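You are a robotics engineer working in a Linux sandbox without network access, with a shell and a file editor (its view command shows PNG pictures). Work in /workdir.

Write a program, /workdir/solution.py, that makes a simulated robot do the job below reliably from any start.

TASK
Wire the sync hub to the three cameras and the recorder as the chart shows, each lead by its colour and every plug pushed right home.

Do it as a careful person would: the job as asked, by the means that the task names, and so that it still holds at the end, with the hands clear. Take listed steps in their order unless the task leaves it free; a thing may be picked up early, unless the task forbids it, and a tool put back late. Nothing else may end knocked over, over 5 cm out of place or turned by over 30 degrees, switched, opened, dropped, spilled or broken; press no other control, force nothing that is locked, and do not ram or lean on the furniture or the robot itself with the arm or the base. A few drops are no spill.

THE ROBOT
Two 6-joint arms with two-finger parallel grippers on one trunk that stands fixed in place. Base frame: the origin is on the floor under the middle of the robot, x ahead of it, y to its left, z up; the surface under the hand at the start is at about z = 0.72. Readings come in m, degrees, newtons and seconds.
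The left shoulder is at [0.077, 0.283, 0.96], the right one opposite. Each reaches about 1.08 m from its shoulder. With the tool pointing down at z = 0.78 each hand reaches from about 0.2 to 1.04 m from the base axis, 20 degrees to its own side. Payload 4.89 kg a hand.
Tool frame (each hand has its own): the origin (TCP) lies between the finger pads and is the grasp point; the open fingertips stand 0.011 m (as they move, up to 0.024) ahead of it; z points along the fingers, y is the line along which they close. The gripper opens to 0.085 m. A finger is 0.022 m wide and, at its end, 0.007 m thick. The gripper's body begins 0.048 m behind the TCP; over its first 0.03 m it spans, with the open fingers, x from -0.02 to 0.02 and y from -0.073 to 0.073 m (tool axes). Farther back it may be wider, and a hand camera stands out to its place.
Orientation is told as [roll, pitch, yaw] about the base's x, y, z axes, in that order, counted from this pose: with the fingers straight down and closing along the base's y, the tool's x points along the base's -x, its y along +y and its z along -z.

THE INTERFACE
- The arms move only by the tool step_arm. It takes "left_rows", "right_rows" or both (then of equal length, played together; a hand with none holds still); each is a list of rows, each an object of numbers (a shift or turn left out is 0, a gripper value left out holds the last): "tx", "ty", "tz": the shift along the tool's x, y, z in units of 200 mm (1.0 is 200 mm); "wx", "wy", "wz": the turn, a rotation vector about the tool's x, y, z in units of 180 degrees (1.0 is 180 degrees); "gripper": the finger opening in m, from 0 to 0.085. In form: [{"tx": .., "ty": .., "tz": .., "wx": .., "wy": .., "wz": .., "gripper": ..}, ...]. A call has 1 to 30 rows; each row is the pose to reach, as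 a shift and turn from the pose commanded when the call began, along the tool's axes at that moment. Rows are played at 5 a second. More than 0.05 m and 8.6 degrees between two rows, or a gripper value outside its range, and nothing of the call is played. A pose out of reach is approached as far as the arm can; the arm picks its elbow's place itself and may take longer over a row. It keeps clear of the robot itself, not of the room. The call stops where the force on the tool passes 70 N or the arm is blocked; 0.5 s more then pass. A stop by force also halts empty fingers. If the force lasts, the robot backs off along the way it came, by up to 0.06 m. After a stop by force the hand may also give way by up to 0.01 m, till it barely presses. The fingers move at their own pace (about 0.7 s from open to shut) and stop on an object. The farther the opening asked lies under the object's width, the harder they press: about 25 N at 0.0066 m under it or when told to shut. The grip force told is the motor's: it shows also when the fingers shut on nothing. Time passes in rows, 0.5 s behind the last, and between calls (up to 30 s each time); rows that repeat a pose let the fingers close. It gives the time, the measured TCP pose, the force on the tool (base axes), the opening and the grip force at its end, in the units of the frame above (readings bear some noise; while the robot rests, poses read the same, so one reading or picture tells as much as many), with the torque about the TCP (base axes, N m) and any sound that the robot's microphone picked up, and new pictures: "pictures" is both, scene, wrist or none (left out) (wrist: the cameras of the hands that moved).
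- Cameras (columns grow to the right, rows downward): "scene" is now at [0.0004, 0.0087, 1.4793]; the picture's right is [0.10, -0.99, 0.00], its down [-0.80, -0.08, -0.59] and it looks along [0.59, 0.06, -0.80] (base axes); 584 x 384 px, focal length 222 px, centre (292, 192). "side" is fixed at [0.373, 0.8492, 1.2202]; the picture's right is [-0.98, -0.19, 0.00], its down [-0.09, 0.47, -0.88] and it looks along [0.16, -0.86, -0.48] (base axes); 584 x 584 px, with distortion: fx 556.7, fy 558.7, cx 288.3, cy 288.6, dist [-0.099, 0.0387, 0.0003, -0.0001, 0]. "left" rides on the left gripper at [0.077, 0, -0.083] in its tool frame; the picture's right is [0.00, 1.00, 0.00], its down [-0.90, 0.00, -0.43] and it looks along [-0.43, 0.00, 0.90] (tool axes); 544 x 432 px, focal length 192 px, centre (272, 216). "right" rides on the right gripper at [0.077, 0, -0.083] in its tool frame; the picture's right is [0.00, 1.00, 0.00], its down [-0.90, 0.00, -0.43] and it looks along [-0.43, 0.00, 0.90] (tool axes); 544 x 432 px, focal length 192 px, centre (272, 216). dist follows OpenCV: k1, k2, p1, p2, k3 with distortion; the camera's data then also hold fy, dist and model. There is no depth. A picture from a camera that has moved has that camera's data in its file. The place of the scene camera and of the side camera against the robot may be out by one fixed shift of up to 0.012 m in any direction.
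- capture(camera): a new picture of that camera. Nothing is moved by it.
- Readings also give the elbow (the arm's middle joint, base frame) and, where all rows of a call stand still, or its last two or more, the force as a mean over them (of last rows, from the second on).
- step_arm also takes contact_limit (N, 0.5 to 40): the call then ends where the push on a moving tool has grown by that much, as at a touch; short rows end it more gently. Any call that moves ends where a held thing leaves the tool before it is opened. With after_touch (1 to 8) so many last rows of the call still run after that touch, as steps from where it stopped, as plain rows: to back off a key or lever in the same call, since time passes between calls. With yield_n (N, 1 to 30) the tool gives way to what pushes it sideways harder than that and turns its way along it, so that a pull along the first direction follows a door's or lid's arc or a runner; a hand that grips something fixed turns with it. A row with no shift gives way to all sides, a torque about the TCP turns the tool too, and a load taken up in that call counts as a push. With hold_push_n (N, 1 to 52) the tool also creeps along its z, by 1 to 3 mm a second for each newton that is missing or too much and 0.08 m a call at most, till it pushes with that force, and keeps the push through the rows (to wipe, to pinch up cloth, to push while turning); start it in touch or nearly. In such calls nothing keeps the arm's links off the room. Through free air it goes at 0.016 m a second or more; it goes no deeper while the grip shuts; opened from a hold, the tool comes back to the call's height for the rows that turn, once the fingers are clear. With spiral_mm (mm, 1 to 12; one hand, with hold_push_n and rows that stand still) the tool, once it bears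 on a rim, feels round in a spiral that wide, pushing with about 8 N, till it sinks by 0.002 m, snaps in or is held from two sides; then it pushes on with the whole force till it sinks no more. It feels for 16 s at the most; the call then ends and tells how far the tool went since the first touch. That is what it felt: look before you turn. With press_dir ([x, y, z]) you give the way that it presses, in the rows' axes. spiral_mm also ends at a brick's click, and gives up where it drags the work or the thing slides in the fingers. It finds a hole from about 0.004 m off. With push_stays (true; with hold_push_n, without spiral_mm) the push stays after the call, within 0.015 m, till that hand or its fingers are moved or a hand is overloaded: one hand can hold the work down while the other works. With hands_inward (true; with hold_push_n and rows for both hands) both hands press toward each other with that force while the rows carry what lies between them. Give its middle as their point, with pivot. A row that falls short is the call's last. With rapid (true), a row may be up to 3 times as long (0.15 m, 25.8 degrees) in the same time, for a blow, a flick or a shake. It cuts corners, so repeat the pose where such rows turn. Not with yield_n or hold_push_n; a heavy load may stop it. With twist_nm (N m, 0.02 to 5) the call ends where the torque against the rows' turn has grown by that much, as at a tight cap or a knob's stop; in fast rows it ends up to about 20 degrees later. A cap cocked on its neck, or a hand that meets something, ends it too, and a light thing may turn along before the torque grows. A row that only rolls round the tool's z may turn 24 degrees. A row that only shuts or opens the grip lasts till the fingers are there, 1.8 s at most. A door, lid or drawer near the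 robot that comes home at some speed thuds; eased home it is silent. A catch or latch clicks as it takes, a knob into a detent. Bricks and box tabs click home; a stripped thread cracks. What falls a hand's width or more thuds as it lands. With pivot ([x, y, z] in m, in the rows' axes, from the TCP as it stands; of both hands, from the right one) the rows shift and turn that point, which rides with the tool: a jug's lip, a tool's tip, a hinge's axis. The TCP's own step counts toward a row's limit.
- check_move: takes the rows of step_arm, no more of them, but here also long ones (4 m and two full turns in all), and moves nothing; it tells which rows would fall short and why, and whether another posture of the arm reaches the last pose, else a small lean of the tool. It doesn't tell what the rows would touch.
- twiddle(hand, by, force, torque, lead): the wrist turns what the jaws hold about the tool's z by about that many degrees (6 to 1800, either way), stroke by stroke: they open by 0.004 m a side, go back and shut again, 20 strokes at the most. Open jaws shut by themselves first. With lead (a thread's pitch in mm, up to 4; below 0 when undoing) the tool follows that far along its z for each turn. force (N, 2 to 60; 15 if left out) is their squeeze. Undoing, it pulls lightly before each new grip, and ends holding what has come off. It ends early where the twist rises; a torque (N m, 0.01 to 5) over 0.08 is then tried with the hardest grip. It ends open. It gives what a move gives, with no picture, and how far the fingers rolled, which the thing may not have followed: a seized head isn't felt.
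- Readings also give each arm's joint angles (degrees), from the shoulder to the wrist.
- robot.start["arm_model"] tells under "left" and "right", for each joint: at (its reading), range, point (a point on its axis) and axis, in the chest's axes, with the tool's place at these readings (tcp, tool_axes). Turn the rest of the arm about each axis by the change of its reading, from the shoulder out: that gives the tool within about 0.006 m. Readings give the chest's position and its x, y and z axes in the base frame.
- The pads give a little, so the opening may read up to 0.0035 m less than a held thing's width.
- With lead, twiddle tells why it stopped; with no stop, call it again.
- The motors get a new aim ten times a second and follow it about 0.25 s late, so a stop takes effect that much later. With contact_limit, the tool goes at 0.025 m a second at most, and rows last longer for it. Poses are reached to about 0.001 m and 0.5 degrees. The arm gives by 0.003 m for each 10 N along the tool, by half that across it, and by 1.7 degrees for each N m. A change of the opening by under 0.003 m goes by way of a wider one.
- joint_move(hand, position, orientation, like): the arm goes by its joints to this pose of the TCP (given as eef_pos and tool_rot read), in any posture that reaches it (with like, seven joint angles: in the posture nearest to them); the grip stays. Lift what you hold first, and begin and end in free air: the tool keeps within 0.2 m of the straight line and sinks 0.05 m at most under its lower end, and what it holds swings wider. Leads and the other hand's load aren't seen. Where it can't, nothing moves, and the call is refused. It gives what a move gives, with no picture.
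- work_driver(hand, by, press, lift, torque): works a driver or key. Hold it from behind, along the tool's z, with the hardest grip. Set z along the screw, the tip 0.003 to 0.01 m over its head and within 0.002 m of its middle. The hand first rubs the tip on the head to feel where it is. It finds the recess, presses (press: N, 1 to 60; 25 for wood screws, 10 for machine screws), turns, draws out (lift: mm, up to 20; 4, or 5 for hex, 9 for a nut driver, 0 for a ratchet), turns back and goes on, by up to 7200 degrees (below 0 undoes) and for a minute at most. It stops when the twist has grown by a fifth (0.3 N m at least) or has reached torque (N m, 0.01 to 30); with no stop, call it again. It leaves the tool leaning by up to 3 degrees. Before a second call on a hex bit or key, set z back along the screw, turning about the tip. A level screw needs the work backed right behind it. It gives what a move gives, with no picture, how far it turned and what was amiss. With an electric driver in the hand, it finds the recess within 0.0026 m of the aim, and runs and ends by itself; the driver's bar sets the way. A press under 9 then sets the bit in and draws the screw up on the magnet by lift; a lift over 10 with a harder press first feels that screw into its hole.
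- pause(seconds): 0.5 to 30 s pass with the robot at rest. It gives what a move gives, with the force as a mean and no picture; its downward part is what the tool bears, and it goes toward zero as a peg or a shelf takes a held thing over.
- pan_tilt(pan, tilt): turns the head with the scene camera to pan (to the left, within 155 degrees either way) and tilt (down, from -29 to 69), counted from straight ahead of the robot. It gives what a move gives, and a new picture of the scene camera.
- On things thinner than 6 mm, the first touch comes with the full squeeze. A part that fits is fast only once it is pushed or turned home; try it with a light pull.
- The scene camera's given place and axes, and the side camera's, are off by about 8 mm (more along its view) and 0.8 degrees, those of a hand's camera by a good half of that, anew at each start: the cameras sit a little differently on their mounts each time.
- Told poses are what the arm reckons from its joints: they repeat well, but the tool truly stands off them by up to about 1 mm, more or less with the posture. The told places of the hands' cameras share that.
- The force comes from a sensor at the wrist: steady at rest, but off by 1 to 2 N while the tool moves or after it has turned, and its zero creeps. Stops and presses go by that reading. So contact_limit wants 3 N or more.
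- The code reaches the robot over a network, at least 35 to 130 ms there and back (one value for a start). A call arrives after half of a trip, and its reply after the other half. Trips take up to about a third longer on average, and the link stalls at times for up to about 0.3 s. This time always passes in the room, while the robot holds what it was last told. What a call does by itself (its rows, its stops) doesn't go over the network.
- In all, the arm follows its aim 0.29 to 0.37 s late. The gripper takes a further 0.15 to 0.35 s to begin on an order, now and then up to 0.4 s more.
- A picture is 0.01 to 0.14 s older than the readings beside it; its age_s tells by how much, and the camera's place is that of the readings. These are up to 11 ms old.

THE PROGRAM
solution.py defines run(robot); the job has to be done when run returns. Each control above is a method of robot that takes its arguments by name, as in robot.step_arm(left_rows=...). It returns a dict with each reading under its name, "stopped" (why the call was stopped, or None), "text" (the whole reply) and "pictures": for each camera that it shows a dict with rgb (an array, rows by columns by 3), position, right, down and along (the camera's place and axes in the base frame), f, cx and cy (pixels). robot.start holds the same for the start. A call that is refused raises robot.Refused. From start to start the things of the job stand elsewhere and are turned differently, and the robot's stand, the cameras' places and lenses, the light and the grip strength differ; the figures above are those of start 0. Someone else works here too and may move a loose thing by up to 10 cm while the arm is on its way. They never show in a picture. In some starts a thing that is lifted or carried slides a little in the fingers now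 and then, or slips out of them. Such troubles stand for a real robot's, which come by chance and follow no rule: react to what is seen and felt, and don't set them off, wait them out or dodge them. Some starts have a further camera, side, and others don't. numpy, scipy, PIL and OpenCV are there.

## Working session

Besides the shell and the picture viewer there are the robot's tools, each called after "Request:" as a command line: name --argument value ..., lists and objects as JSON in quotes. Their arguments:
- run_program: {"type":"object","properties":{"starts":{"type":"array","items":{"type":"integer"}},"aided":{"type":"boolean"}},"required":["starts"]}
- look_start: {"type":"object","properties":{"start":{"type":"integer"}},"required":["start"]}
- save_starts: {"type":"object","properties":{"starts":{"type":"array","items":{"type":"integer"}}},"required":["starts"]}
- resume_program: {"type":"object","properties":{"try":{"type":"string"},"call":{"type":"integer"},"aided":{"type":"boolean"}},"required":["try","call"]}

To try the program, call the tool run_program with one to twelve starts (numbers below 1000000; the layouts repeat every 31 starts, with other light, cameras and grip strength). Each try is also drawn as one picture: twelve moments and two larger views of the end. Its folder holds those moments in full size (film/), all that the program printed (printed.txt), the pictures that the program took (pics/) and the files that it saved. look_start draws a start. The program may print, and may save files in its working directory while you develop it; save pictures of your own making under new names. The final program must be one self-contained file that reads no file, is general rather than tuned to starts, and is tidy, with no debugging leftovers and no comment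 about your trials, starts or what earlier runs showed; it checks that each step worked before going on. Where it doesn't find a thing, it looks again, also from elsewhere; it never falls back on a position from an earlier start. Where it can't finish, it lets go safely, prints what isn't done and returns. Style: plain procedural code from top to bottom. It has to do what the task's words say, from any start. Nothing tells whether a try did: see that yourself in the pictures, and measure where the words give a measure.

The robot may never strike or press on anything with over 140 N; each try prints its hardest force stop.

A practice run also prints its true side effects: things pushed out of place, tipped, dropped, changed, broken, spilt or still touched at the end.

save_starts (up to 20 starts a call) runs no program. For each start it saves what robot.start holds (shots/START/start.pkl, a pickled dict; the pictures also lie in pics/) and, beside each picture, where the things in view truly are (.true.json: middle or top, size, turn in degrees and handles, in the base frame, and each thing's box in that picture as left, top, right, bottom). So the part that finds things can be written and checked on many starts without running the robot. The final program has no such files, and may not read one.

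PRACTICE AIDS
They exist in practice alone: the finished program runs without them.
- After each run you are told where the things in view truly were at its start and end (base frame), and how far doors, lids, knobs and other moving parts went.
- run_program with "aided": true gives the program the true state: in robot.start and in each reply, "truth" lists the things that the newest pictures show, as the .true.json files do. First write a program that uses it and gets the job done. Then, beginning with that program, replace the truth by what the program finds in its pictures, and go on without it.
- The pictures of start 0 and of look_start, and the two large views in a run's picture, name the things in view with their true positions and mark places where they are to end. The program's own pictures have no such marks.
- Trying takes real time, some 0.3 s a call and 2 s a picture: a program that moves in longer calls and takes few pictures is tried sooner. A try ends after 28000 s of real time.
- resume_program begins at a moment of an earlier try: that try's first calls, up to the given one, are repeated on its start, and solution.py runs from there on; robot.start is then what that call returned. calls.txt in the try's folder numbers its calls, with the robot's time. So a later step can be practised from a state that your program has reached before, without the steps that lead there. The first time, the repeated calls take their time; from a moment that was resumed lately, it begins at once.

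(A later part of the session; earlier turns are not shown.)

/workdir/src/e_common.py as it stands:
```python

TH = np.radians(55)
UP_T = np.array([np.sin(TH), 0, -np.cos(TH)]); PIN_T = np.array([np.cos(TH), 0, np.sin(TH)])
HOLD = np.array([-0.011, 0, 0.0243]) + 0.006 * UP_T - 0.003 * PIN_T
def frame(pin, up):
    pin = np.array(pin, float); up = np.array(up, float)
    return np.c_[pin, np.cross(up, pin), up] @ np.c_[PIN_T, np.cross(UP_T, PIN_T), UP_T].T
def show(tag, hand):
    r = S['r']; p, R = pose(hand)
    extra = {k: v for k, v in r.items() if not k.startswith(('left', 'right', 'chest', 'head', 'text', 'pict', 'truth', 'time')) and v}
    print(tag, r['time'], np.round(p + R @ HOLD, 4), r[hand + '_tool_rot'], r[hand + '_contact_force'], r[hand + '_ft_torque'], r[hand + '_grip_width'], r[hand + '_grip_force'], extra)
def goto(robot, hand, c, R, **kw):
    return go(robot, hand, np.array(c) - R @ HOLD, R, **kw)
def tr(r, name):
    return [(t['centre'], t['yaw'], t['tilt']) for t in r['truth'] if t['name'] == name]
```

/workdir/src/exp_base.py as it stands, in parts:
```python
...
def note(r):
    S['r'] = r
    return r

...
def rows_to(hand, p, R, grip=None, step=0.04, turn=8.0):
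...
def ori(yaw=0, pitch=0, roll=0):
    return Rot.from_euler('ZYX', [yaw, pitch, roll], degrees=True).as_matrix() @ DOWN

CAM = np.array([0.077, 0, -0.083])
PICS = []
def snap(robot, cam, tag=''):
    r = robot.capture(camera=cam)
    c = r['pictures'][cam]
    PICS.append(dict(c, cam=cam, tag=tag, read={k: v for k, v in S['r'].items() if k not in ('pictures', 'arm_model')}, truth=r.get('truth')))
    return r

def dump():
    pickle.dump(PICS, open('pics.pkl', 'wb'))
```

Request:
run_program --starts '[0,31,62,93]' --aided true

```text
start 0: the program ran to its end; ended at 39 s after 32 calls; force stops 0; side effects: sync red b is still touched; picture: runs/005_start0/film.png
truly, at the start (base frame, m): red sync lead middle [0.446, -0.028, 0.723]; red plug middle [0.437, 0.22, 0.727], turned 8.0 degrees; red plug middle [0.437, -0.277, 0.727], turned 178.0 degrees; white sync lead middle [0.478, 0.041, 0.723]; white plug middle [0.455, 0.286, 0.727], turned 5.0 degrees; white plug middle [0.505, -0.204, 0.727], turned -174.0 degrees; yellow sync lead middle [0.628, -0.058, 0.723]; yellow plug middle [0.67, 0.185, 0.727], turned -12.0 degrees; yellow plug middle [0.581, -0.301, 0.727], turned 171.0 degrees; black sync lead middle [0.644, 0.143, 0.724]; black plug middle [0.672, 0.387, 0.727], turned -9.0 degrees; black plug middle [0.587, -0.094, 0.728], turned 153.0 degrees; green sync lead middle [0.626, 0.05, 0.724]; green plug middle [0.652, 0.298, 0.73], turned -9.0 degrees; green plug middle [0.586, -0.195, 0.727], turned 173.0 degrees; round bubble level middle [0.525, 0.447, 0.729], turned 0.0 degrees
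truly, at the end (base frame, m): red sync lead middle [0.606, 0.178, 0.766]; red plug middle [0.387, 0.213, 0.727], turned 73.0 degrees; red plug middle [0.717, 0.093, 0.776], turned 90.0 degrees; white sync lead middle [0.479, 0.041, 0.723]; white plug middle [0.455, 0.286, 0.727], turned 5.0 degrees; white plug middle [0.505, -0.204, 0.727], turned -174.0 degrees; yellow sync lead middle [0.628, -0.058, 0.723]; yellow plug middle [0.67, 0.185, 0.727], turned -12.0 degrees; yellow plug middle [0.581, -0.301, 0.727], turned 171.0 degrees; black sync lead middle [0.644, 0.143, 0.724]; black plug middle [0.672, 0.387, 0.727], turned -9.0 degrees; black plug middle [0.587, -0.094, 0.728], turned 153.0 degrees; green sync lead middle [0.626, 0.05, 0.724]; green plug middle [0.652, 0.298, 0.73], turned -9.0 degrees; green plug middle [0.586, -0.195, 0.727], turned 173.0 degrees; wiring chart middle [0.887, 0.068, 0.853], turned -90.0 degrees
0.0949 0.8308] [0.0, -35.0, 0.1] [1.0, -0.2, -2.7] [0.02, -0.1, 0.04] 0.0151 25.0 {}
hover 16.3 [0.7159 0.0936 0.7941] [-0.1, -34.9, 0.2] [0.7, 0.3, -2.5] [-0.06, -0.12, 0.0] 0.0151 25.2 {}
[([0.387, 0.214, 0.728], 73.0, 89), ([0.715, 0.093, 0.792], 90.0, 1)]
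step 17.6 [0.7157 0.0936 0.7923] [-0.1, -34.9, 0.2] [0.8, 0.1, -2.4] [-0.01, -0.09, 0.01] 0.0151 24.6 {}
step 18.7 [0.7157 0.0935 0.7911] [-0.1, -34.9, 0.2] [0.9, 0.1, -2.5] [-0.03, -0.09, 0.01] 0.0151 24.5 {}
step 19.8 [0.7161 0.0937 0.7906] [0.0, -35.2, 0.1] [1.7, -0.4, 0.2] [0.04, -0.18, 0.04] 0.0151 24.5 {}
step 21.0 [0.7164 0.094  0.7896] [0.0, -35.4, 0.1] [2.4, -0.2, 2.2] [0.01, -0.37, 0.01] 0.0151 25.0 {}
step 22.1 [0.7174 0.0939 0.787 ] [0.1, -35.6, 0.0] [5.2, 0.7, 0.9] [0.04, -0.32, 0.01] 0.0151 25.4 {}
step 23.2 [0.7173 0.0938 0.7851] [0.1, -35.6, 0.0] [5.3, 1.0, 0.6] [0.01, -0.4, 0.02] 0.0151 24.5 {}
step 24.3 [0.7176 0.0939 0.7836] [0.1, -35.6, 0.0] [5.9, 0.6, 1.2] [0.03, -0.4, 0.03] 0.0148 24.6 {}
step 25.5 [0.7172 0.0939 0.7829] [0.1, -35.7, 0.0] [5.4, 0.4, 3.5] [-0.01, -0.33, 0.02] 0.0148 24.9 {}
step 26.6 [0.7175 0.094  0.782 ] [0.1, -35.8, 0.0] [4.8, 0.0, 5.9] [-0.02, -0.4, 0.04] 0.0148 24.7 {}
step 27.7 [0.7175 0.0938 0.7811] [0.0, -35.7, 0.0] [2.3, -1.2, 8.1] [-0.02, -0.26, 0.02] 0.0148 24.3 {}
step 28.8 [0.7174 0.0943 0.7783] [0.1, -35.8, 0.0] [4.9, -0.1, 6.0] [-0.01, -0.35, 0.01] 0.0148 24.9 {'heard': 'snap'}
step 29.9 [0.7174 0.0943 0.7783] [0.1, -35.7, 0.0] [2.0, -1.3, 9.8] [-0.06, -0.26, -0.01] 0.0148 24.5 {}
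step 31.1 [0.7174 0.0943 0.7782] [0.1, -35.8, 0.0] [4.2, -0.8, 13.5] [-0.11, -0.22, -0.02] 0.0148 24.2 {}
[([0.387, 0.213, 0.727], 73.0, 90), ([0.717, 0.093, 0.776], 90.0, 0)]
back 32.4 [0.7174 0.0943 0.7783] [0.1, -35.7, 0.0] [1.7, -1.3, 9.9] [-0.06, -0.33, 0.0] 0.0148 25.4 {}
back 33.5 [0.7174 0.0943 0.7783] [0.1, -35.7, 0.0] [5.0, 0.1, 6.2] [-0.05, -0.33, -0.01] 0.0148 25.0 {}
back 34.7 [0.7175 0.0943 0.7783] [0.1, -35.6, 0.0] [5.8, 1.1, 2.9] [-0.05, -0.31, -0.03] 0.0148 24.8 {}
back 35.8 [0.7175 0.0942 0.7783] [0.1, -35.5, 0.0] [6.4, 1.4, -0.8] [0.0, -0.31, 0.01] 0.0148 24.7 {}
back 36.9 [0.7175 0.0943 0.7783] [0.1, -35.3, 0.1] [6.8, 2.0, -4.3] [0.01, -0.28, 0.03] 0.0148 24.4 {}
back 38.0 [0.7176 0.0943 0.7782] [0.1, -35.1, 0.1] [7.3, 2.2, -8.2] [0.09, -0.26, 0.06] 0.0148 24.9 {}
back 39.1 [0.7177 0.0943 0.7783] [0.1, -35.1, 0.2] [7.4, 2.7, -9.8] [0.09, -0.22, 0.06] 0.0148 25.1 {}
[([0.387, 0.213, 0.727], 73.0, 90), ([0.717, 0.093, 0.776], 90.0, 1)]
1797975228.7698524

start 31: the program ran to its end; ended at 31 s after 21 calls; force stops 0; side effects: sync red b is still touched; picture: runs/005_start31/film.png
truly, at the start (base frame, m): red sync lead middle [0.446, -0.028, 0.723]; red plug middle [0.437, 0.22, 0.727], turned 8.0 degrees; red plug middle [0.437, -0.277, 0.727], turned 178.0 degrees; white sync lead middle [0.478, 0.041, 0.723]; white plug middle [0.455, 0.286, 0.727], turned 5.0 degrees; white plug middle [0.505, -0.204, 0.727], turned -174.0 degrees; yellow sync lead middle [0.628, -0.058, 0.723]; yellow plug middle [0.67, 0.185, 0.727], turned -12.0 degrees; yellow plug middle [0.581, -0.301, 0.727], turned 171.0 degrees; black sync lead middle [0.644, 0.143, 0.724]; black plug middle [0.672, 0.387, 0.727], turned -9.0 degrees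; black plug middle [0.587, -0.094, 0.728], turned 153.0 degrees; green sync lead middle [0.626, 0.05, 0.724]; green plug middle [0.652, 0.298, 0.73], turned -9.0 degrees; green plug middle [0.586, -0.195, 0.727], turned 173.0 degrees; brass thumb nut middle [0.588, 0.511, 0.728], turned 0.0 degrees
truly, at the end (base frame, m): red sync lead middle [0.607, 0.177, 0.77]; red plug middle [0.395, 0.233, 0.728], turned 59.0 degrees; red plug middle [0.717, 0.093, 0.789], turned 90.0 degrees; white sync lead middle [0.478, 0.041, 0.723]; white plug middle [0.455, 0.286, 0.727], turned 5.0 degrees; white plug middle [0.505, -0.204, 0.727], turned -174.0 degrees; yellow sync lead middle [0.628, -0.058, 0.723]; yellow plug middle [0.67, 0.185, 0.727], turned -12.0 degrees; yellow plug middle [0.581, -0.301, 0.727], turned 171.0 degrees; black sync lead middle [0.644, 0.143, 0.724]; black plug middle [0.672, 0.387, 0.727], turned -9.0 degrees; black plug middle [0.587, -0.094, 0.728], turned 153.0 degrees; green sync lead middle [0.626, 0.05, 0.724]; green plug middle [0.652, 0.298, 0.73], turned -9.0 degrees; green plug middle [0.586, -0.195, 0.727], turned 173.0 degrees; wiring chart middle [0.887, 0.068, 0.853], turned -90.0 degrees
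/workdir/runs/005_start31 1797975159.2388308 2
variant 2
down 8.1 [ 0.4361 -0.2753  0.7269] [0.0, 55.0, 87.9] [-1.6, 2.2, -2.7] [-0.37, 0.08, 0.39] 0.0348 0.0 {}
shut 9.7 [ 0.4361 -0.2754  0.7271] [0.0, 55.0, 87.9] [-1.5, 1.9, -2.5] [-0.34, 0.1, 0.39] 0.0148 22.8 {}
up 11.4 [ 0.4369 -0.2252  0.8478] [0.0, 55.0, 87.9] [-1.5, 2.4, -3.0] [-0.41, 0.09, 0.35] 0.0148 22.3 {}
over 15.3 [0.6979 0.0955 0.8324] [0.3, -35.0, 0.0] [0.1, -1.7, -0.4] [0.07, -0.13, 0.11] 0.0152 23.2 {}
hover 16.8 [0.7192 0.0934 0.7951] [0.2, -35.0, 0.1] [-0.6, -0.9, -0.4] [-0.02, -0.18, 0.05] 0.0152 23.1 {}
[([0.395, 0.233, 0.728], 59.0, 88), ([0.719, 0.094, 0.794], 91.0, 1)]
touch 18.9 [0.7189 0.0933 0.789 ] [0.2, -34.9, 0.1] [-0.9, -0.3, 0.2] [0.01, 0.02, -0.01] 0.0152 22.4 {'stopped': "stopped in row 6 (right hand): the force on the tool changed by as much as was asked; the commanded pose now lies on the row's line, as far along as the tool got", 'stopped in row 6 (right hand)': "the force on the tool changed by as much as was asked; the commanded pose now lies on the row's line, as far along as the tool got"}
spiral 23.0 [0.7173 0.0929 0.7771] [0.0, -35.7, 0.2] [-0.1, 0.1, 1.3] [0.01, 0.04, 0.03] 0.0152 22.9 {'stopped': 'stopped in row 3 (right hand): it sank and bears again, or is held from two sides; the commanded pose is now the measured one', 'the right tool went since the first touch': [-0.0016, -0.0005, -0.012], 'heard': 'snap', 'stopped in row 3 (right hand)': 'it sank and bears again, or is held from two sides; the commanded pose is now the measured one'}
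[([0.395, 0.233, 0.728], 59.0, 90), ([0.717, 0.093, 0.776], 90.0, 0)]
back 24.4 [0.7174 0.0929 0.7772] [0.0, -35.6, 0.2] [-0.2, 0.6, -4.7] [-0.01, 0.07, 0.0] 0.0152 23.0 {}
back 25.5 [0.7174 0.093  0.7778] [0.1, -35.4, 0.2] [-2.0, 0.3, -8.9] [0.01, 0.11, 0.0] 0.0152 23.1 {}
back 26.6 [0.7174 0.0929 0.7836] [0.1, -35.6, 0.1] [-3.1, -0.4, -2.9] [-0.04, 0.12, -0.06] 0.0152 22.8 {}
back 27.7 [0.7173 0.0928 0.7863] [0.1, -35.8, 0.1] [-3.4, -1.2, -1.1] [-0.02, 0.12, -0.03] 0.0152 22.8 {'heard': 'pop'}
back 29.0 [0.7173 0.0928 0.7871] [0.1, -35.9, 0.1] [-1.0, -0.4, 0.8] [0.0, -0.02, -0.01] 0.0152 22.4 {}
back 30.1 [0.7173 0.0929 0.788 ] [0.1, -35.8, 0.1] [0.4, 0.0, -0.5] [0.01, 0.0, 0.0] 0.0152 22.1 {}
back 31.2 [0.7173 0.093  0.7901] [0.1, -35.8, 0.1] [-0.2, -0.1, -0.3] [0.02, -0.05, -0.01] 0.0152 22.6 {}
[([0.395, 0.233, 0.728], 59.0, 90), ([0.717, 0.093, 0.789], 90.0, 0)]
1797975218.6095898

start 62: the program ran to its end; ended at 36 s after 29 calls; force stops 0; side effects: sync red b is still touched; picture: runs/005_start62/film.png
truly, at the start (base frame, m): red sync lead middle [0.446, -0.028, 0.723]; red plug middle [0.437, 0.22, 0.727], turned 8.0 degrees; red plug middle [0.437, -0.277, 0.727], turned 178.0 degrees; white sync lead middle [0.478, 0.041, 0.723]; white plug middle [0.455, 0.286, 0.727], turned 5.0 degrees; white plug middle [0.505, -0.204, 0.727], turned -174.0 degrees; yellow sync lead middle [0.628, -0.058, 0.723]; yellow plug middle [0.67, 0.185, 0.727], turned -12.0 degrees; yellow plug middle [0.581, -0.301, 0.727], turned 171.0 degrees; black sync lead middle [0.644, 0.143, 0.724]; black plug middle [0.672, 0.387, 0.727], turned -9.0 degrees; black plug middle [0.587, -0.094, 0.728], turned 153.0 degrees; green sync lead middle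 [0.626, 0.05, 0.724]; green plug middle [0.652, 0.298, 0.73], turned -9.0 degrees; green plug middle [0.586, -0.195, 0.727], turned 173.0 degrees; round bubble level middle [0.525, 0.447, 0.729], turned 0.0 degrees
truly, at the end (base frame, m): red sync lead middle [0.608, 0.184, 0.77]; red plug middle [0.398, 0.245, 0.728], turned 58.0 degrees; red plug middle [0.716, 0.096, 0.789], turned 90.0 degrees; white sync lead middle [0.479, 0.041, 0.723]; white plug middle [0.455, 0.286, 0.727], turned 5.0 degrees; white plug middle [0.505, -0.204, 0.727], turned -174.0 degrees; yellow sync lead middle [0.628, -0.058, 0.723]; yellow plug middle [0.67, 0.185, 0.727], turned -12.0 degrees; yellow plug middle [0.581, -0.301, 0.727], turned 171.0 degrees; black sync lead middle [0.644, 0.143, 0.724]; black plug middle [0.672, 0.387, 0.727], turned -9.0 degrees; black plug middle [0.587, -0.094, 0.728], turned 153.0 degrees; green sync lead middle [0.626, 0.05, 0.724]; green plug middle [0.652, 0.298, 0.73], turned -9.0 degrees; green plug middle [0.586, -0.195, 0.727], turned 173.0 degrees; wiring chart middle [0.887, 0.068, 0.853], turned -90.0 degrees
[1.4, 0.0, 0.7] [0.03, 0.14, -0.23] 0.0352 0.0 {}
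shut 9.5 [ 0.4371 -0.2743  0.7271] [0.0, 54.7, 88.1] [1.0, -0.1, 1.2] [0.09, 0.11, -0.17] 0.0147 40.9 {}
up 11.0 [ 0.4371 -0.2254  0.8479] [0.5, 55.1, 88.3] [0.9, -0.4, -0.5] [-0.07, 0.09, -0.17] 0.0147 40.8 {}
over 14.9 [0.6971 0.0955 0.8325] [0.0, -34.9, -0.2] [0.6, 0.1, 1.0] [-0.03, 0.15, 0.03] 0.0152 41.0 {}
hover 16.5 [0.7152 0.0957 0.7948] [0.0, -35.4, -0.2] [0.2, 0.4, 1.2] [-0.05, 0.14, -0.01] 0.0152 40.6 {}
[([0.399, 0.246, 0.728], 58.0, 88), ([0.715, 0.096, 0.792], 90.0, 1)]
step 17.9 [0.7152 0.0959 0.7936] [0.0, -35.4, -0.2] [0.4, 0.2, 1.4] [-0.03, 0.19, 0.02] 0.0152 40.4 {}
step 19.0 [0.7153 0.0959 0.7918] [0.0, -35.4, -0.2] [0.9, -0.1, 0.9] [-0.01, 0.21, 0.04] 0.0152 40.5 {}
step 20.1 [0.7158 0.096  0.7915] [0.1, -35.5, -0.2] [-0.2, -0.5, 4.4] [-0.03, 0.14, -0.01] 0.0152 41.2 {}
step 21.3 [0.7158 0.0959 0.7914] [0.1, -35.7, -0.3] [-1.3, -0.5, 7.9] [-0.12, 0.08, -0.06] 0.0152 40.6 {}
step 22.4 [0.7157 0.096  0.7913] [0.1, -35.9, -0.3] [-1.5, -1.0, 11.3] [-0.14, 0.09, -0.06] 0.0152 40.6 {}
step 23.5 [0.7158 0.096  0.7913] [0.1, -36.0, -0.3] [-1.8, -1.8, 12.9] [-0.09, 0.05, -0.01] 0.0152 41.1 {}
step 24.6 [0.7157 0.0961 0.7912] [0.1, -36.1, -0.4] [-2.8, -1.7, 16.4] [-0.17, 0.0, -0.07] 0.0152 40.5 {}
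step 25.7 [0.7158 0.0962 0.7912] [0.1, -36.2, -0.1] [-3.0, -3.1, 20.0] [-0.15, -0.08, -0.04] 0.0152 40.5 {}
step 26.9 [0.7159 0.0962 0.7911] [0.1, -36.4, -0.1] [-3.3, -3.2, 23.0] [-0.17, -0.09, -0.05] 0.0152 41.1 {}
step 28.0 [0.7158 0.0962 0.7911] [0.1, -36.6, -0.2] [-3.8, -3.7, 27.0] [-0.16, -0.07, -0.06] 0.0152 40.8 {}
[([0.398, 0.245, 0.728], 58.0, 90), ([0.716, 0.096, 0.788], 90.0, 1)]
back 29.4 [0.716  0.0962 0.7911] [0.1, -36.4, -0.1] [-3.2, -3.2, 23.7] [-0.17, -0.1, -0.03] 0.0152 41.0 {}
back 30.5 [0.7162 0.0962 0.7912] [0.1, -36.3, -0.1] [-2.6, -2.5, 20.0] [-0.18, -0.07, -0.05] 0.0152 40.8 {}
back 31.7 [0.7163 0.0962 0.7911] [0.1, -36.1, -0.1] [-2.1, -2.3, 16.7] [-0.13, 0.0, -0.02] 0.0152 40.8 {}
back 32.8 [0.7163 0.0962 0.7912] [0.1, -35.9, 0.0] [-1.7, -1.4, 12.9] [-0.15, -0.04, -0.07] 0.0152 40.7 {}
back 33.9 [0.7163 0.0962 0.7912] [0.2, -36.0, 0.0] [1.2, -0.6, 10.5] [-0.09, -0.08, -0.03] 0.0152 40.9 {}
back 35.1 [0.7164 0.0962 0.7913] [0.2, -35.9, 0.0] [2.3, -0.1, 7.9] [-0.09, 0.02, -0.02] 0.0152 41.2 {}
back 36.2 [0.7165 0.0961 0.7914] [0.1, -35.7, 0.0] [2.8, 0.2, 4.3] [-0.01, 0.03, 0.02] 0.0147 40.4 {}
[([0.398, 0.245, 0.728], 58.0, 90), ([0.716, 0.096, 0.789], 90.0, 0)]
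1797975219.923269

start 93: the program ran to its end; ended at 33 s after 21 calls; force stops 0; side effects: sync red b is still touched; picture: runs/005_start93/film.png
truly, at the start (base frame, m): red sync lead middle [0.446, -0.028, 0.723]; red plug middle [0.437, 0.22, 0.727], turned 8.0 degrees; red plug middle [0.437, -0.277, 0.727], turned 178.0 degrees; white sync lead middle [0.478, 0.041, 0.723]; white plug middle [0.455, 0.286, 0.727], turned 5.0 degrees; white plug middle [0.505, -0.204, 0.727], turned -174.0 degrees; yellow sync lead middle [0.628, -0.058, 0.723]; yellow plug middle [0.67, 0.185, 0.727], turned -12.0 degrees; yellow plug middle [0.581, -0.301, 0.727], turned 171.0 degrees; black sync lead middle [0.644, 0.143, 0.724]; black plug middle [0.672, 0.387, 0.727], turned -9.0 degrees; black plug middle [0.587, -0.094, 0.728], turned 153.0 degrees; green sync lead middle [0.626, 0.05, 0.724]; green plug middle [0.652, 0.298, 0.73], turned -9.0 degrees; green plug middle [0.586, -0.195, 0.727], turned 173.0 degrees; round bubble level middle [0.525, 0.447, 0.729], turned 0.0 degrees
truly, at the end (base frame, m): red sync lead middle [0.605, 0.178, 0.77]; red plug middle [0.387, 0.214, 0.727], turned 73.0 degrees; red plug middle [0.717, 0.093, 0.789], turned 91.0 degrees; white sync lead middle [0.479, 0.041, 0.723]; white plug middle [0.455, 0.286, 0.727], turned 5.0 degrees; white plug middle [0.505, -0.204, 0.727], turned -174.0 degrees; yellow sync lead middle [0.628, -0.058, 0.723]; yellow plug middle [0.67, 0.185, 0.727], turned -12.0 degrees; yellow plug middle [0.581, -0.301, 0.727], turned 171.0 degrees; black sync lead middle [0.644, 0.143, 0.724]; black plug middle [0.672, 0.387, 0.727], turned -9.0 degrees; black plug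 middle [0.587, -0.094, 0.728], turned 153.0 degrees; green sync lead middle [0.626, 0.05, 0.724]; green plug middle [0.652, 0.298, 0.73], turned -9.0 degrees; green plug middle [0.586, -0.195, 0.727], turned 173.0 degrees; wiring chart middle [0.887, 0.068, 0.853], turned -90.0 degrees
/workdir/runs/005_start93 1797975159.6907215 2
variant 3
down 8.2 [ 0.437  -0.275   0.7271] [-0.1, 55.0, 87.8] [-0.6, 0.3, 0.8] [0.04, -0.05, 0.1] 0.0352 0.0 {}
shut 9.5 [ 0.437  -0.275   0.7271] [-0.1, 55.0, 87.8] [-0.6, 0.3, 0.8] [0.03, -0.06, 0.1] 0.0147 27.1 {}
up 11.0 [ 0.4363 -0.2246  0.8478] [0.0, 55.0, 87.9] [0.2, 0.5, 0.3] [-0.02, 0.0, 0.0] 0.0147 27.2 {}
over 14.7 [0.693  0.0934 0.8309] [0.0, -34.8, 0.1] [0.0, -1.3, -0.7] [0.15, -0.01, 0.13] 0.0152 27.3 {}
hover 16.2 [0.7144 0.0917 0.7953] [0.0, -34.9, 0.1] [-0.4, -1.3, -1.4] [0.14, -0.11, 0.12] 0.0152 26.8 {}
[([0.387, 0.214, 0.728], 74.0, 89), ([0.714, 0.092, 0.793], 90.0, 1)]
touch 17.9 [0.7144 0.0917 0.791 ] [0.0, -34.9, 0.1] [1.3, 0.1, 1.6] [0.01, 0.14, 0.01] 0.0152 26.5 {'stopped': "stopped in row 5 (right hand): the force on the tool changed by as much as was asked; the commanded pose now lies on the row's line, as far along as the tool got", 'stopped in row 5 (right hand)': "the force on the tool changed by as much as was asked; the commanded pose now lies on the row's line, as far along as the tool got"}
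spiral 24.8 [0.7172 0.0932 0.7777] [0.0, -36.3, 1.0] [0.8, 0.5, 1.7] [-0.03, 0.1, -0.02] 0.0152 26.6 {'stopped': 'stopped in row 3 (right hand): it sank and bears again, or is held from two sides; the commanded pose is now the measured one', 'the right tool went since the first touch': [0.0028, 0.0011, -0.0135], 'heard': 'snap', 'stopped in row 3 (right hand)': 'it sank and bears again, or is held from two sides; the commanded pose is now the measured one'}
[([0.387, 0.214, 0.727], 73.0, 90), ([0.717, 0.093, 0.776], 91.0, 1)]
back 26.0 [0.7172 0.0932 0.7777] [0.0, -36.2, 1.0] [0.4, 0.4, -2.0] [-0.01, 0.17, 0.02] 0.0152 27.0 {}
back 27.1 [0.7173 0.0932 0.778 ] [0.1, -36.0, 1.0] [-1.1, 0.2, -8.0] [0.0, 0.27, 0.03] 0.0147 27.1 {}
back 28.2 [0.7174 0.093  0.7808] [0.1, -36.0, 1.0] [-1.6, 0.7, -7.4] [-0.07, 0.36, -0.05] 0.0147 26.5 {}
back 29.3 [0.7172 0.093  0.786 ] [0.1, -36.2, 0.9] [-2.1, -1.2, -3.0] [0.01, 0.32, -0.01] 0.0147 26.4 {}
back 30.4 [0.7175 0.0928 0.7886] [0.1, -36.4, 0.9] [-2.8, -1.0, -0.9] [-0.06, 0.23, -0.03] 0.0147 26.7 {'heard': 'pop'}
back 31.6 [0.7174 0.0928 0.7888] [0.1, -36.4, 1.0] [-1.8, -0.9, 2.2] [-0.07, 0.26, -0.03] 0.0147 26.6 {}
back 32.7 [0.7173 0.0929 0.7908] [0.1, -36.4, 1.0] [0.9, -0.4, -0.8] [0.03, 0.05, 0.01] 0.0147 27.0 {}
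[([0.387, 0.214, 0.727], 73.0, 90), ([0.717, 0.093, 0.789], 91.0, 1)]
1797975225.7384727
```

```bash
cd /workdir
python3 - <<'E'
import cv2,numpy as np,pickle,glob
P=pickle.load(open('/workdir/runs/005_start93/pics.pkl','rb'))
a=[cv2.resize(np.ascontiguousarray(P[i]['rgb'][::-1,::-1,::-1][40:300,140:410]),None,fx=2,fy=2,interpolation=cv2.INTER_CUBIC) for i in (0,1,2)]
f=cv2.imread('/workdir/runs/005_start93/film.png');print(f.shape)
a=np.hstack(a);f=cv2.resize(f,(a.shape[1],f.shape[0]*a.shape[1]//f.shape[1]))
cv2.imwrite('/workdir/v/a.png',np.vstack([a,f]))
E
```

```text
(1000, 1280, 3)
```

View /workdir/v/a.png

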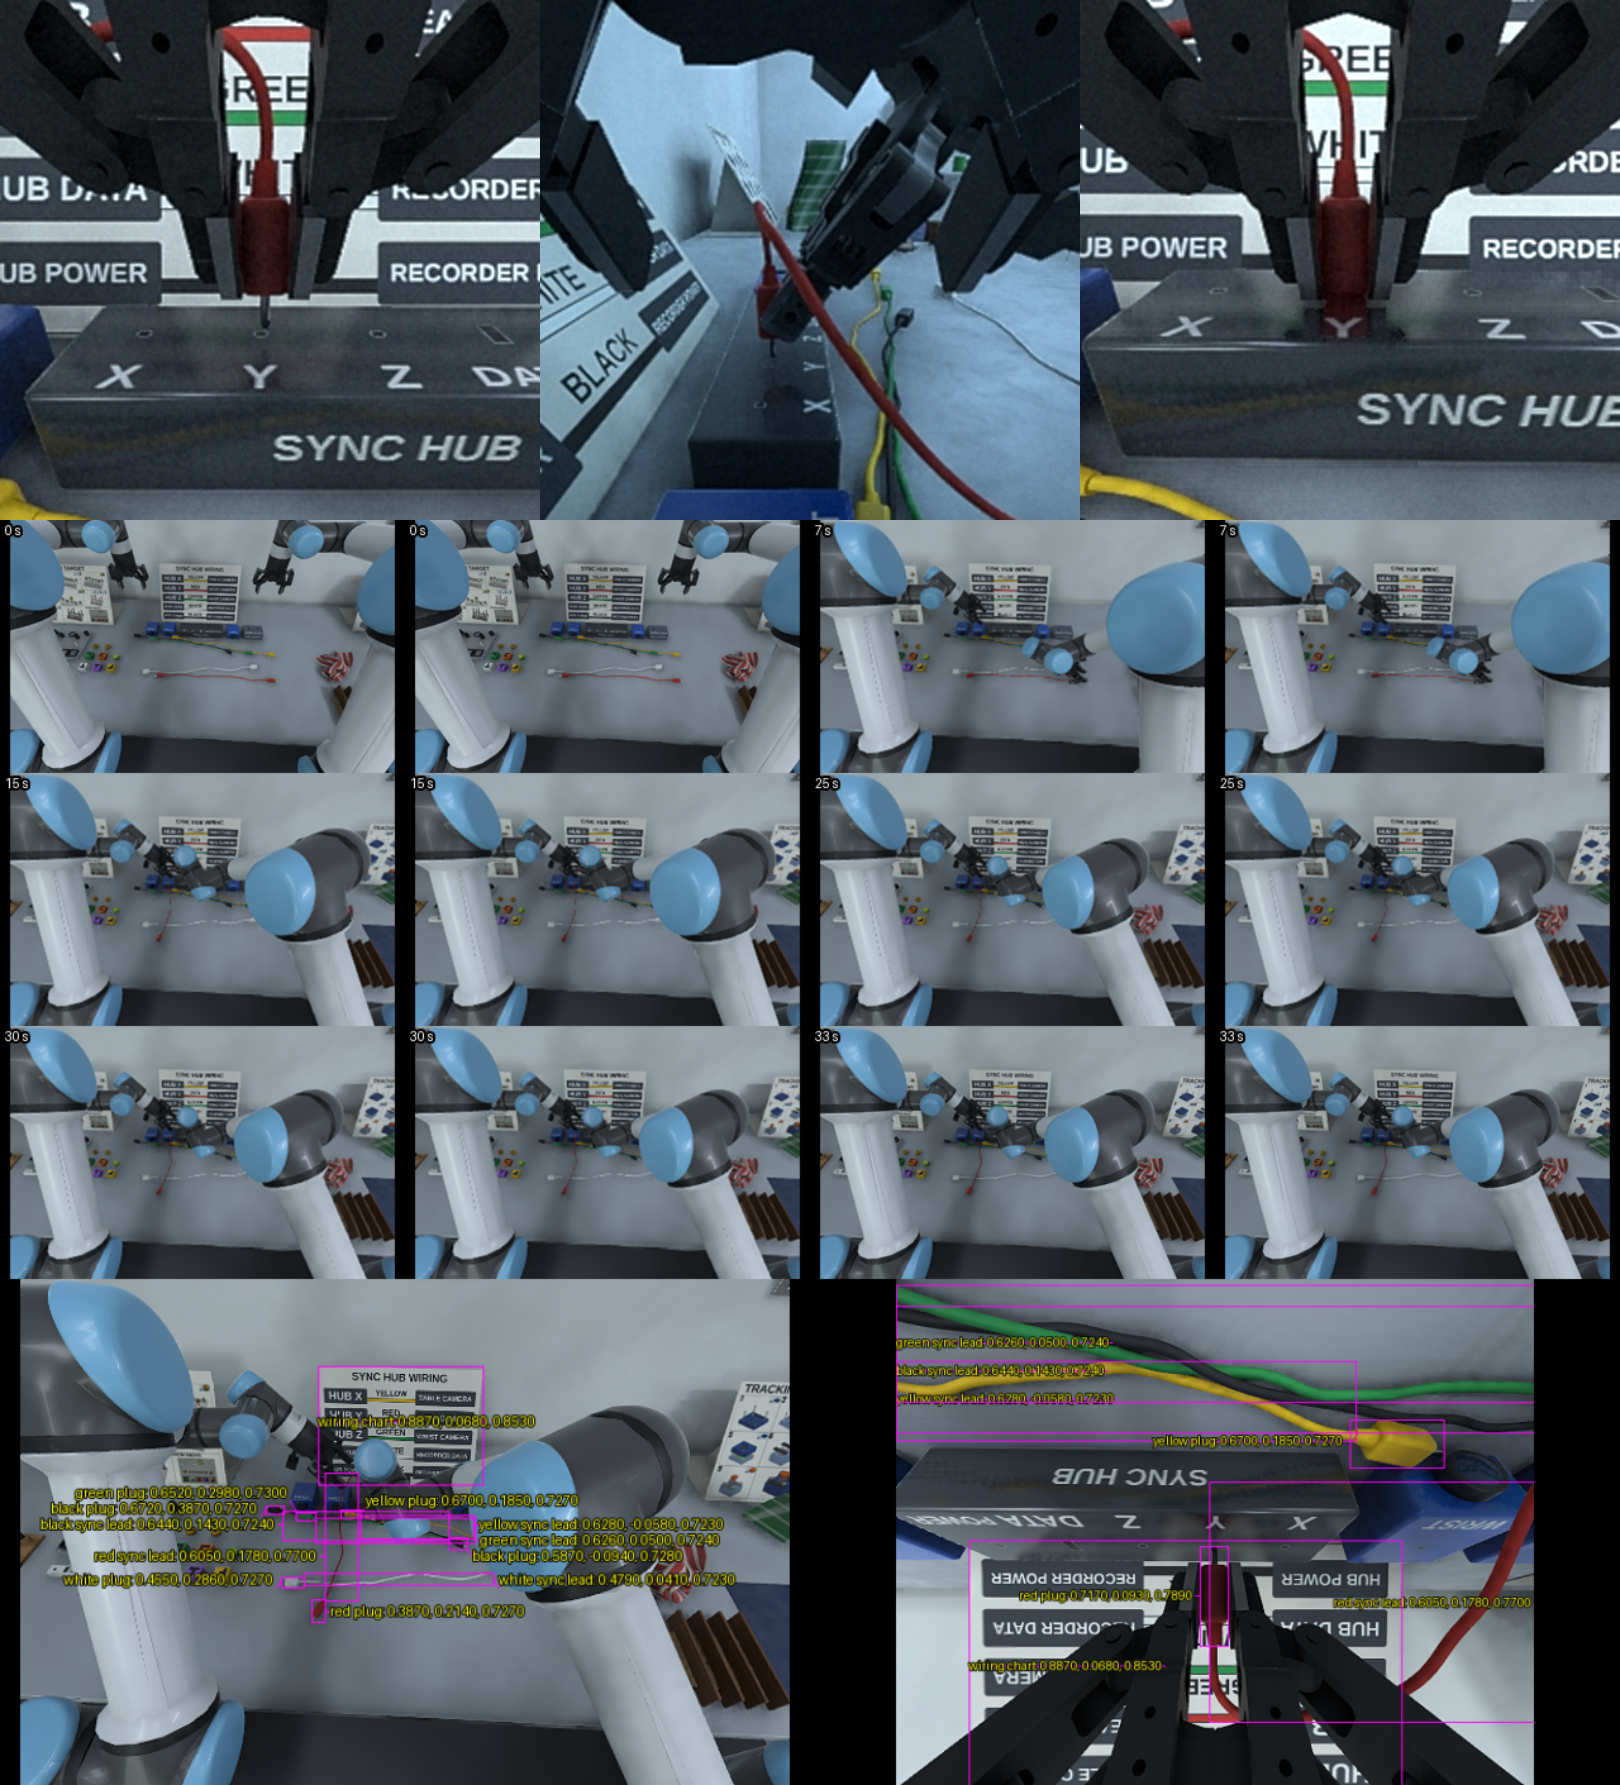

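```bash
cd /workdir
cat > src/e4.py <<'E'

def rays(c, uv):
    uv = np.atleast_2d(uv)
    return np.outer((uv[:, 0] - c['cx'] + .5) / c['f'], c['right']) + np.outer((uv[:, 1] - c['cy'] + .5) / c['f'], c['down']) + c['along']
def on_plane(c, uv, z):
    d = rays(c, uv)
    return c['position'] + d * ((z - c['position'][2]) / d[:, 2:])
def find_row(c):
    import itertools
    im = cv2.GaussianBlur(c['rgb'], (0, 0), 0.8).astype(float) + 4
    blue = (im[..., 2] > 1.45 * im[..., 1]) & (im[..., 2] > 2.0 * im[..., 0]) & (im[..., 2] > 40)
    blue = cv2.morphologyEx(blue.astype('u1'), cv2.MORPH_CLOSE, np.ones((3, 1)))
    n, lab, st, cen = cv2.connectedComponentsWithStats(blue)
    pts = [on_plane(c, cen[i], 0.755)[0, :2] for i in range(1, n) if 50 < st[i, 4] < 700]
    best = (9,)
    for t in itertools.permutations(pts, 3):
        t = np.array(t); e = (t[0] - t[2]) / np.linalg.norm(t[0] - t[2])
        if e[1] < 0.8: continue
        o = t - np.outer([0.26, 0.17, -0.167], e)
        err = np.abs(o - o.mean(0)).max()
        if err < best[0]: best = (err, o.mean(0), np.degrees(np.arctan2(-e[0], e[1])))
    return best
def go2(robot, goals, **kw):
    rows = {h: rows_to(h, *g) for h, g in goals.items()}
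    n = max(map(len, rows.values()))
    r = note(robot.step_arm(**{h + '_rows': v + [v[-1]] * (n + 1 - len(v)) for h, v in rows.items()}, **kw))
    if r['stopped']: print(r['stopped'][:150])
def run(robot):
    note(robot.start)
    go2(robot, {'left': ([0.42, 0.6, 1.05], ori()), 'right': ([0.35, -0.75, 1.05], ori())})
    snap(robot, 'scene')
    err, o, yaw = find_row(PICS[-1]); print(round(err, 4), o.round(3), round(yaw, 1))
    B = Rot.from_euler('z', yaw, degrees=True).as_matrix()
    W = lambda u, v, z: np.r_[o, 0] + B @ [u, v, z]
    go2(robot, {'left': (W(-0.16, 0.22, 1.0), ori(yaw)), 'right': (W(-0.16, -0.22, 1.0), ori(yaw))})
    snap(robot, 'left', 'watch'); snap(robot, 'right', 'watch')
    for hand, other, s in (('left', 'right', 1), ('right', 'left', -1)):
        for u, v, z, y, pitch in ((-0.30, 0.10, 0.87, 0, 10), (-0.10, 0.26, 0.89, 0, -5), (-0.10, 0.13, 0.89, -15, -15), (-0.14, 0.10, 0.85, -10, -35), (-0.10, 0.28, 0.92, -60, -10), (-0.14, 0.14, 0.92, 35, -10), (-0.2, 0.1, 0.95, -20, -30)):
            R = ori(yaw + s * y, pitch)
            go2(robot, {hand: (W(u, s * v, z) - R @ CAM, R), other: (W(-0.25, -s * 0.5, 1.05), ori(yaw))})
            snap(robot, hand, 'view')
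    dump()
E
cat src/exp_base.py src/e4.py > solution.py; python3 - <<'E'
import sys;sys.path.insert(0,'/workdir')
from solution import *
for s in range(31):
    d=pickle.load(open(f'/workdir/shots/{s}/start.pkl','rb'));b=find_row(d['pictures']['scene'])
    print(s,np.round(np.hstack(b),3),end='; ')
E
```

```text
0 [0.006 0.732 0.068 0.5  ]; 1 [ 0.002  0.7    0.054 -0.338]; 2 [ 0.001  0.874 -0.19   0.552]; 3 [0.002 0.76  0.013 0.196]; 4 [ 0.003  0.779 -0.007 -0.636]; 5 [ 0.002  0.714  0.045 -0.123]; 6 [0.003 0.705 0.109 0.058]; 7 [ 0.002  0.847 -0.292  0.132]; 8 [ 0.003  0.85  -0.197 -1.291]; 9 [0.006 0.759 0.021 0.079]; 10 [0.001 0.702 0.059 0.516]; 11 [ 0.003  0.77   0.033 -0.491]; 12 [ 0.005  0.765 -0.006  0.183]; 13 [ 0.013  0.819 -0.181  1.501]; 14 [0.01  0.689 0.031 0.154]; 15 [ 0.009  0.779  0.115 -0.51 ]; 16 [ 0.004  0.853 -0.281 -1.159]; 17 [ 0.001  0.737  0.06  -0.751]; 18 [0.003 0.769 0.014 1.349]; 19 [0.002 0.747 0.039 0.128]; 20 [ 1.00e-03  7.88e-01  1.08e-01 -1.40e+00]; 21 [ 0.002  0.761 -0.002 -0.644]; 22 [ 0.003  0.745 -0.004 -0.078]; 23 [ 0.005  0.844 -0.182 -0.89 ]; 24 [0.008 0.734 0.043 0.738]; 25 [0.001 0.736 0.047 0.122]; 26 [ 0.003  0.742 -0.024  0.065]; 27 [ 0.005  0.808 -0.147  0.691]; 28 [0.003 0.747 0.108 0.707]; 29 [ 0.001  0.763 -0.012 -0.346]; 30 [0.002 0.773 0.098 0.515]; 
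```

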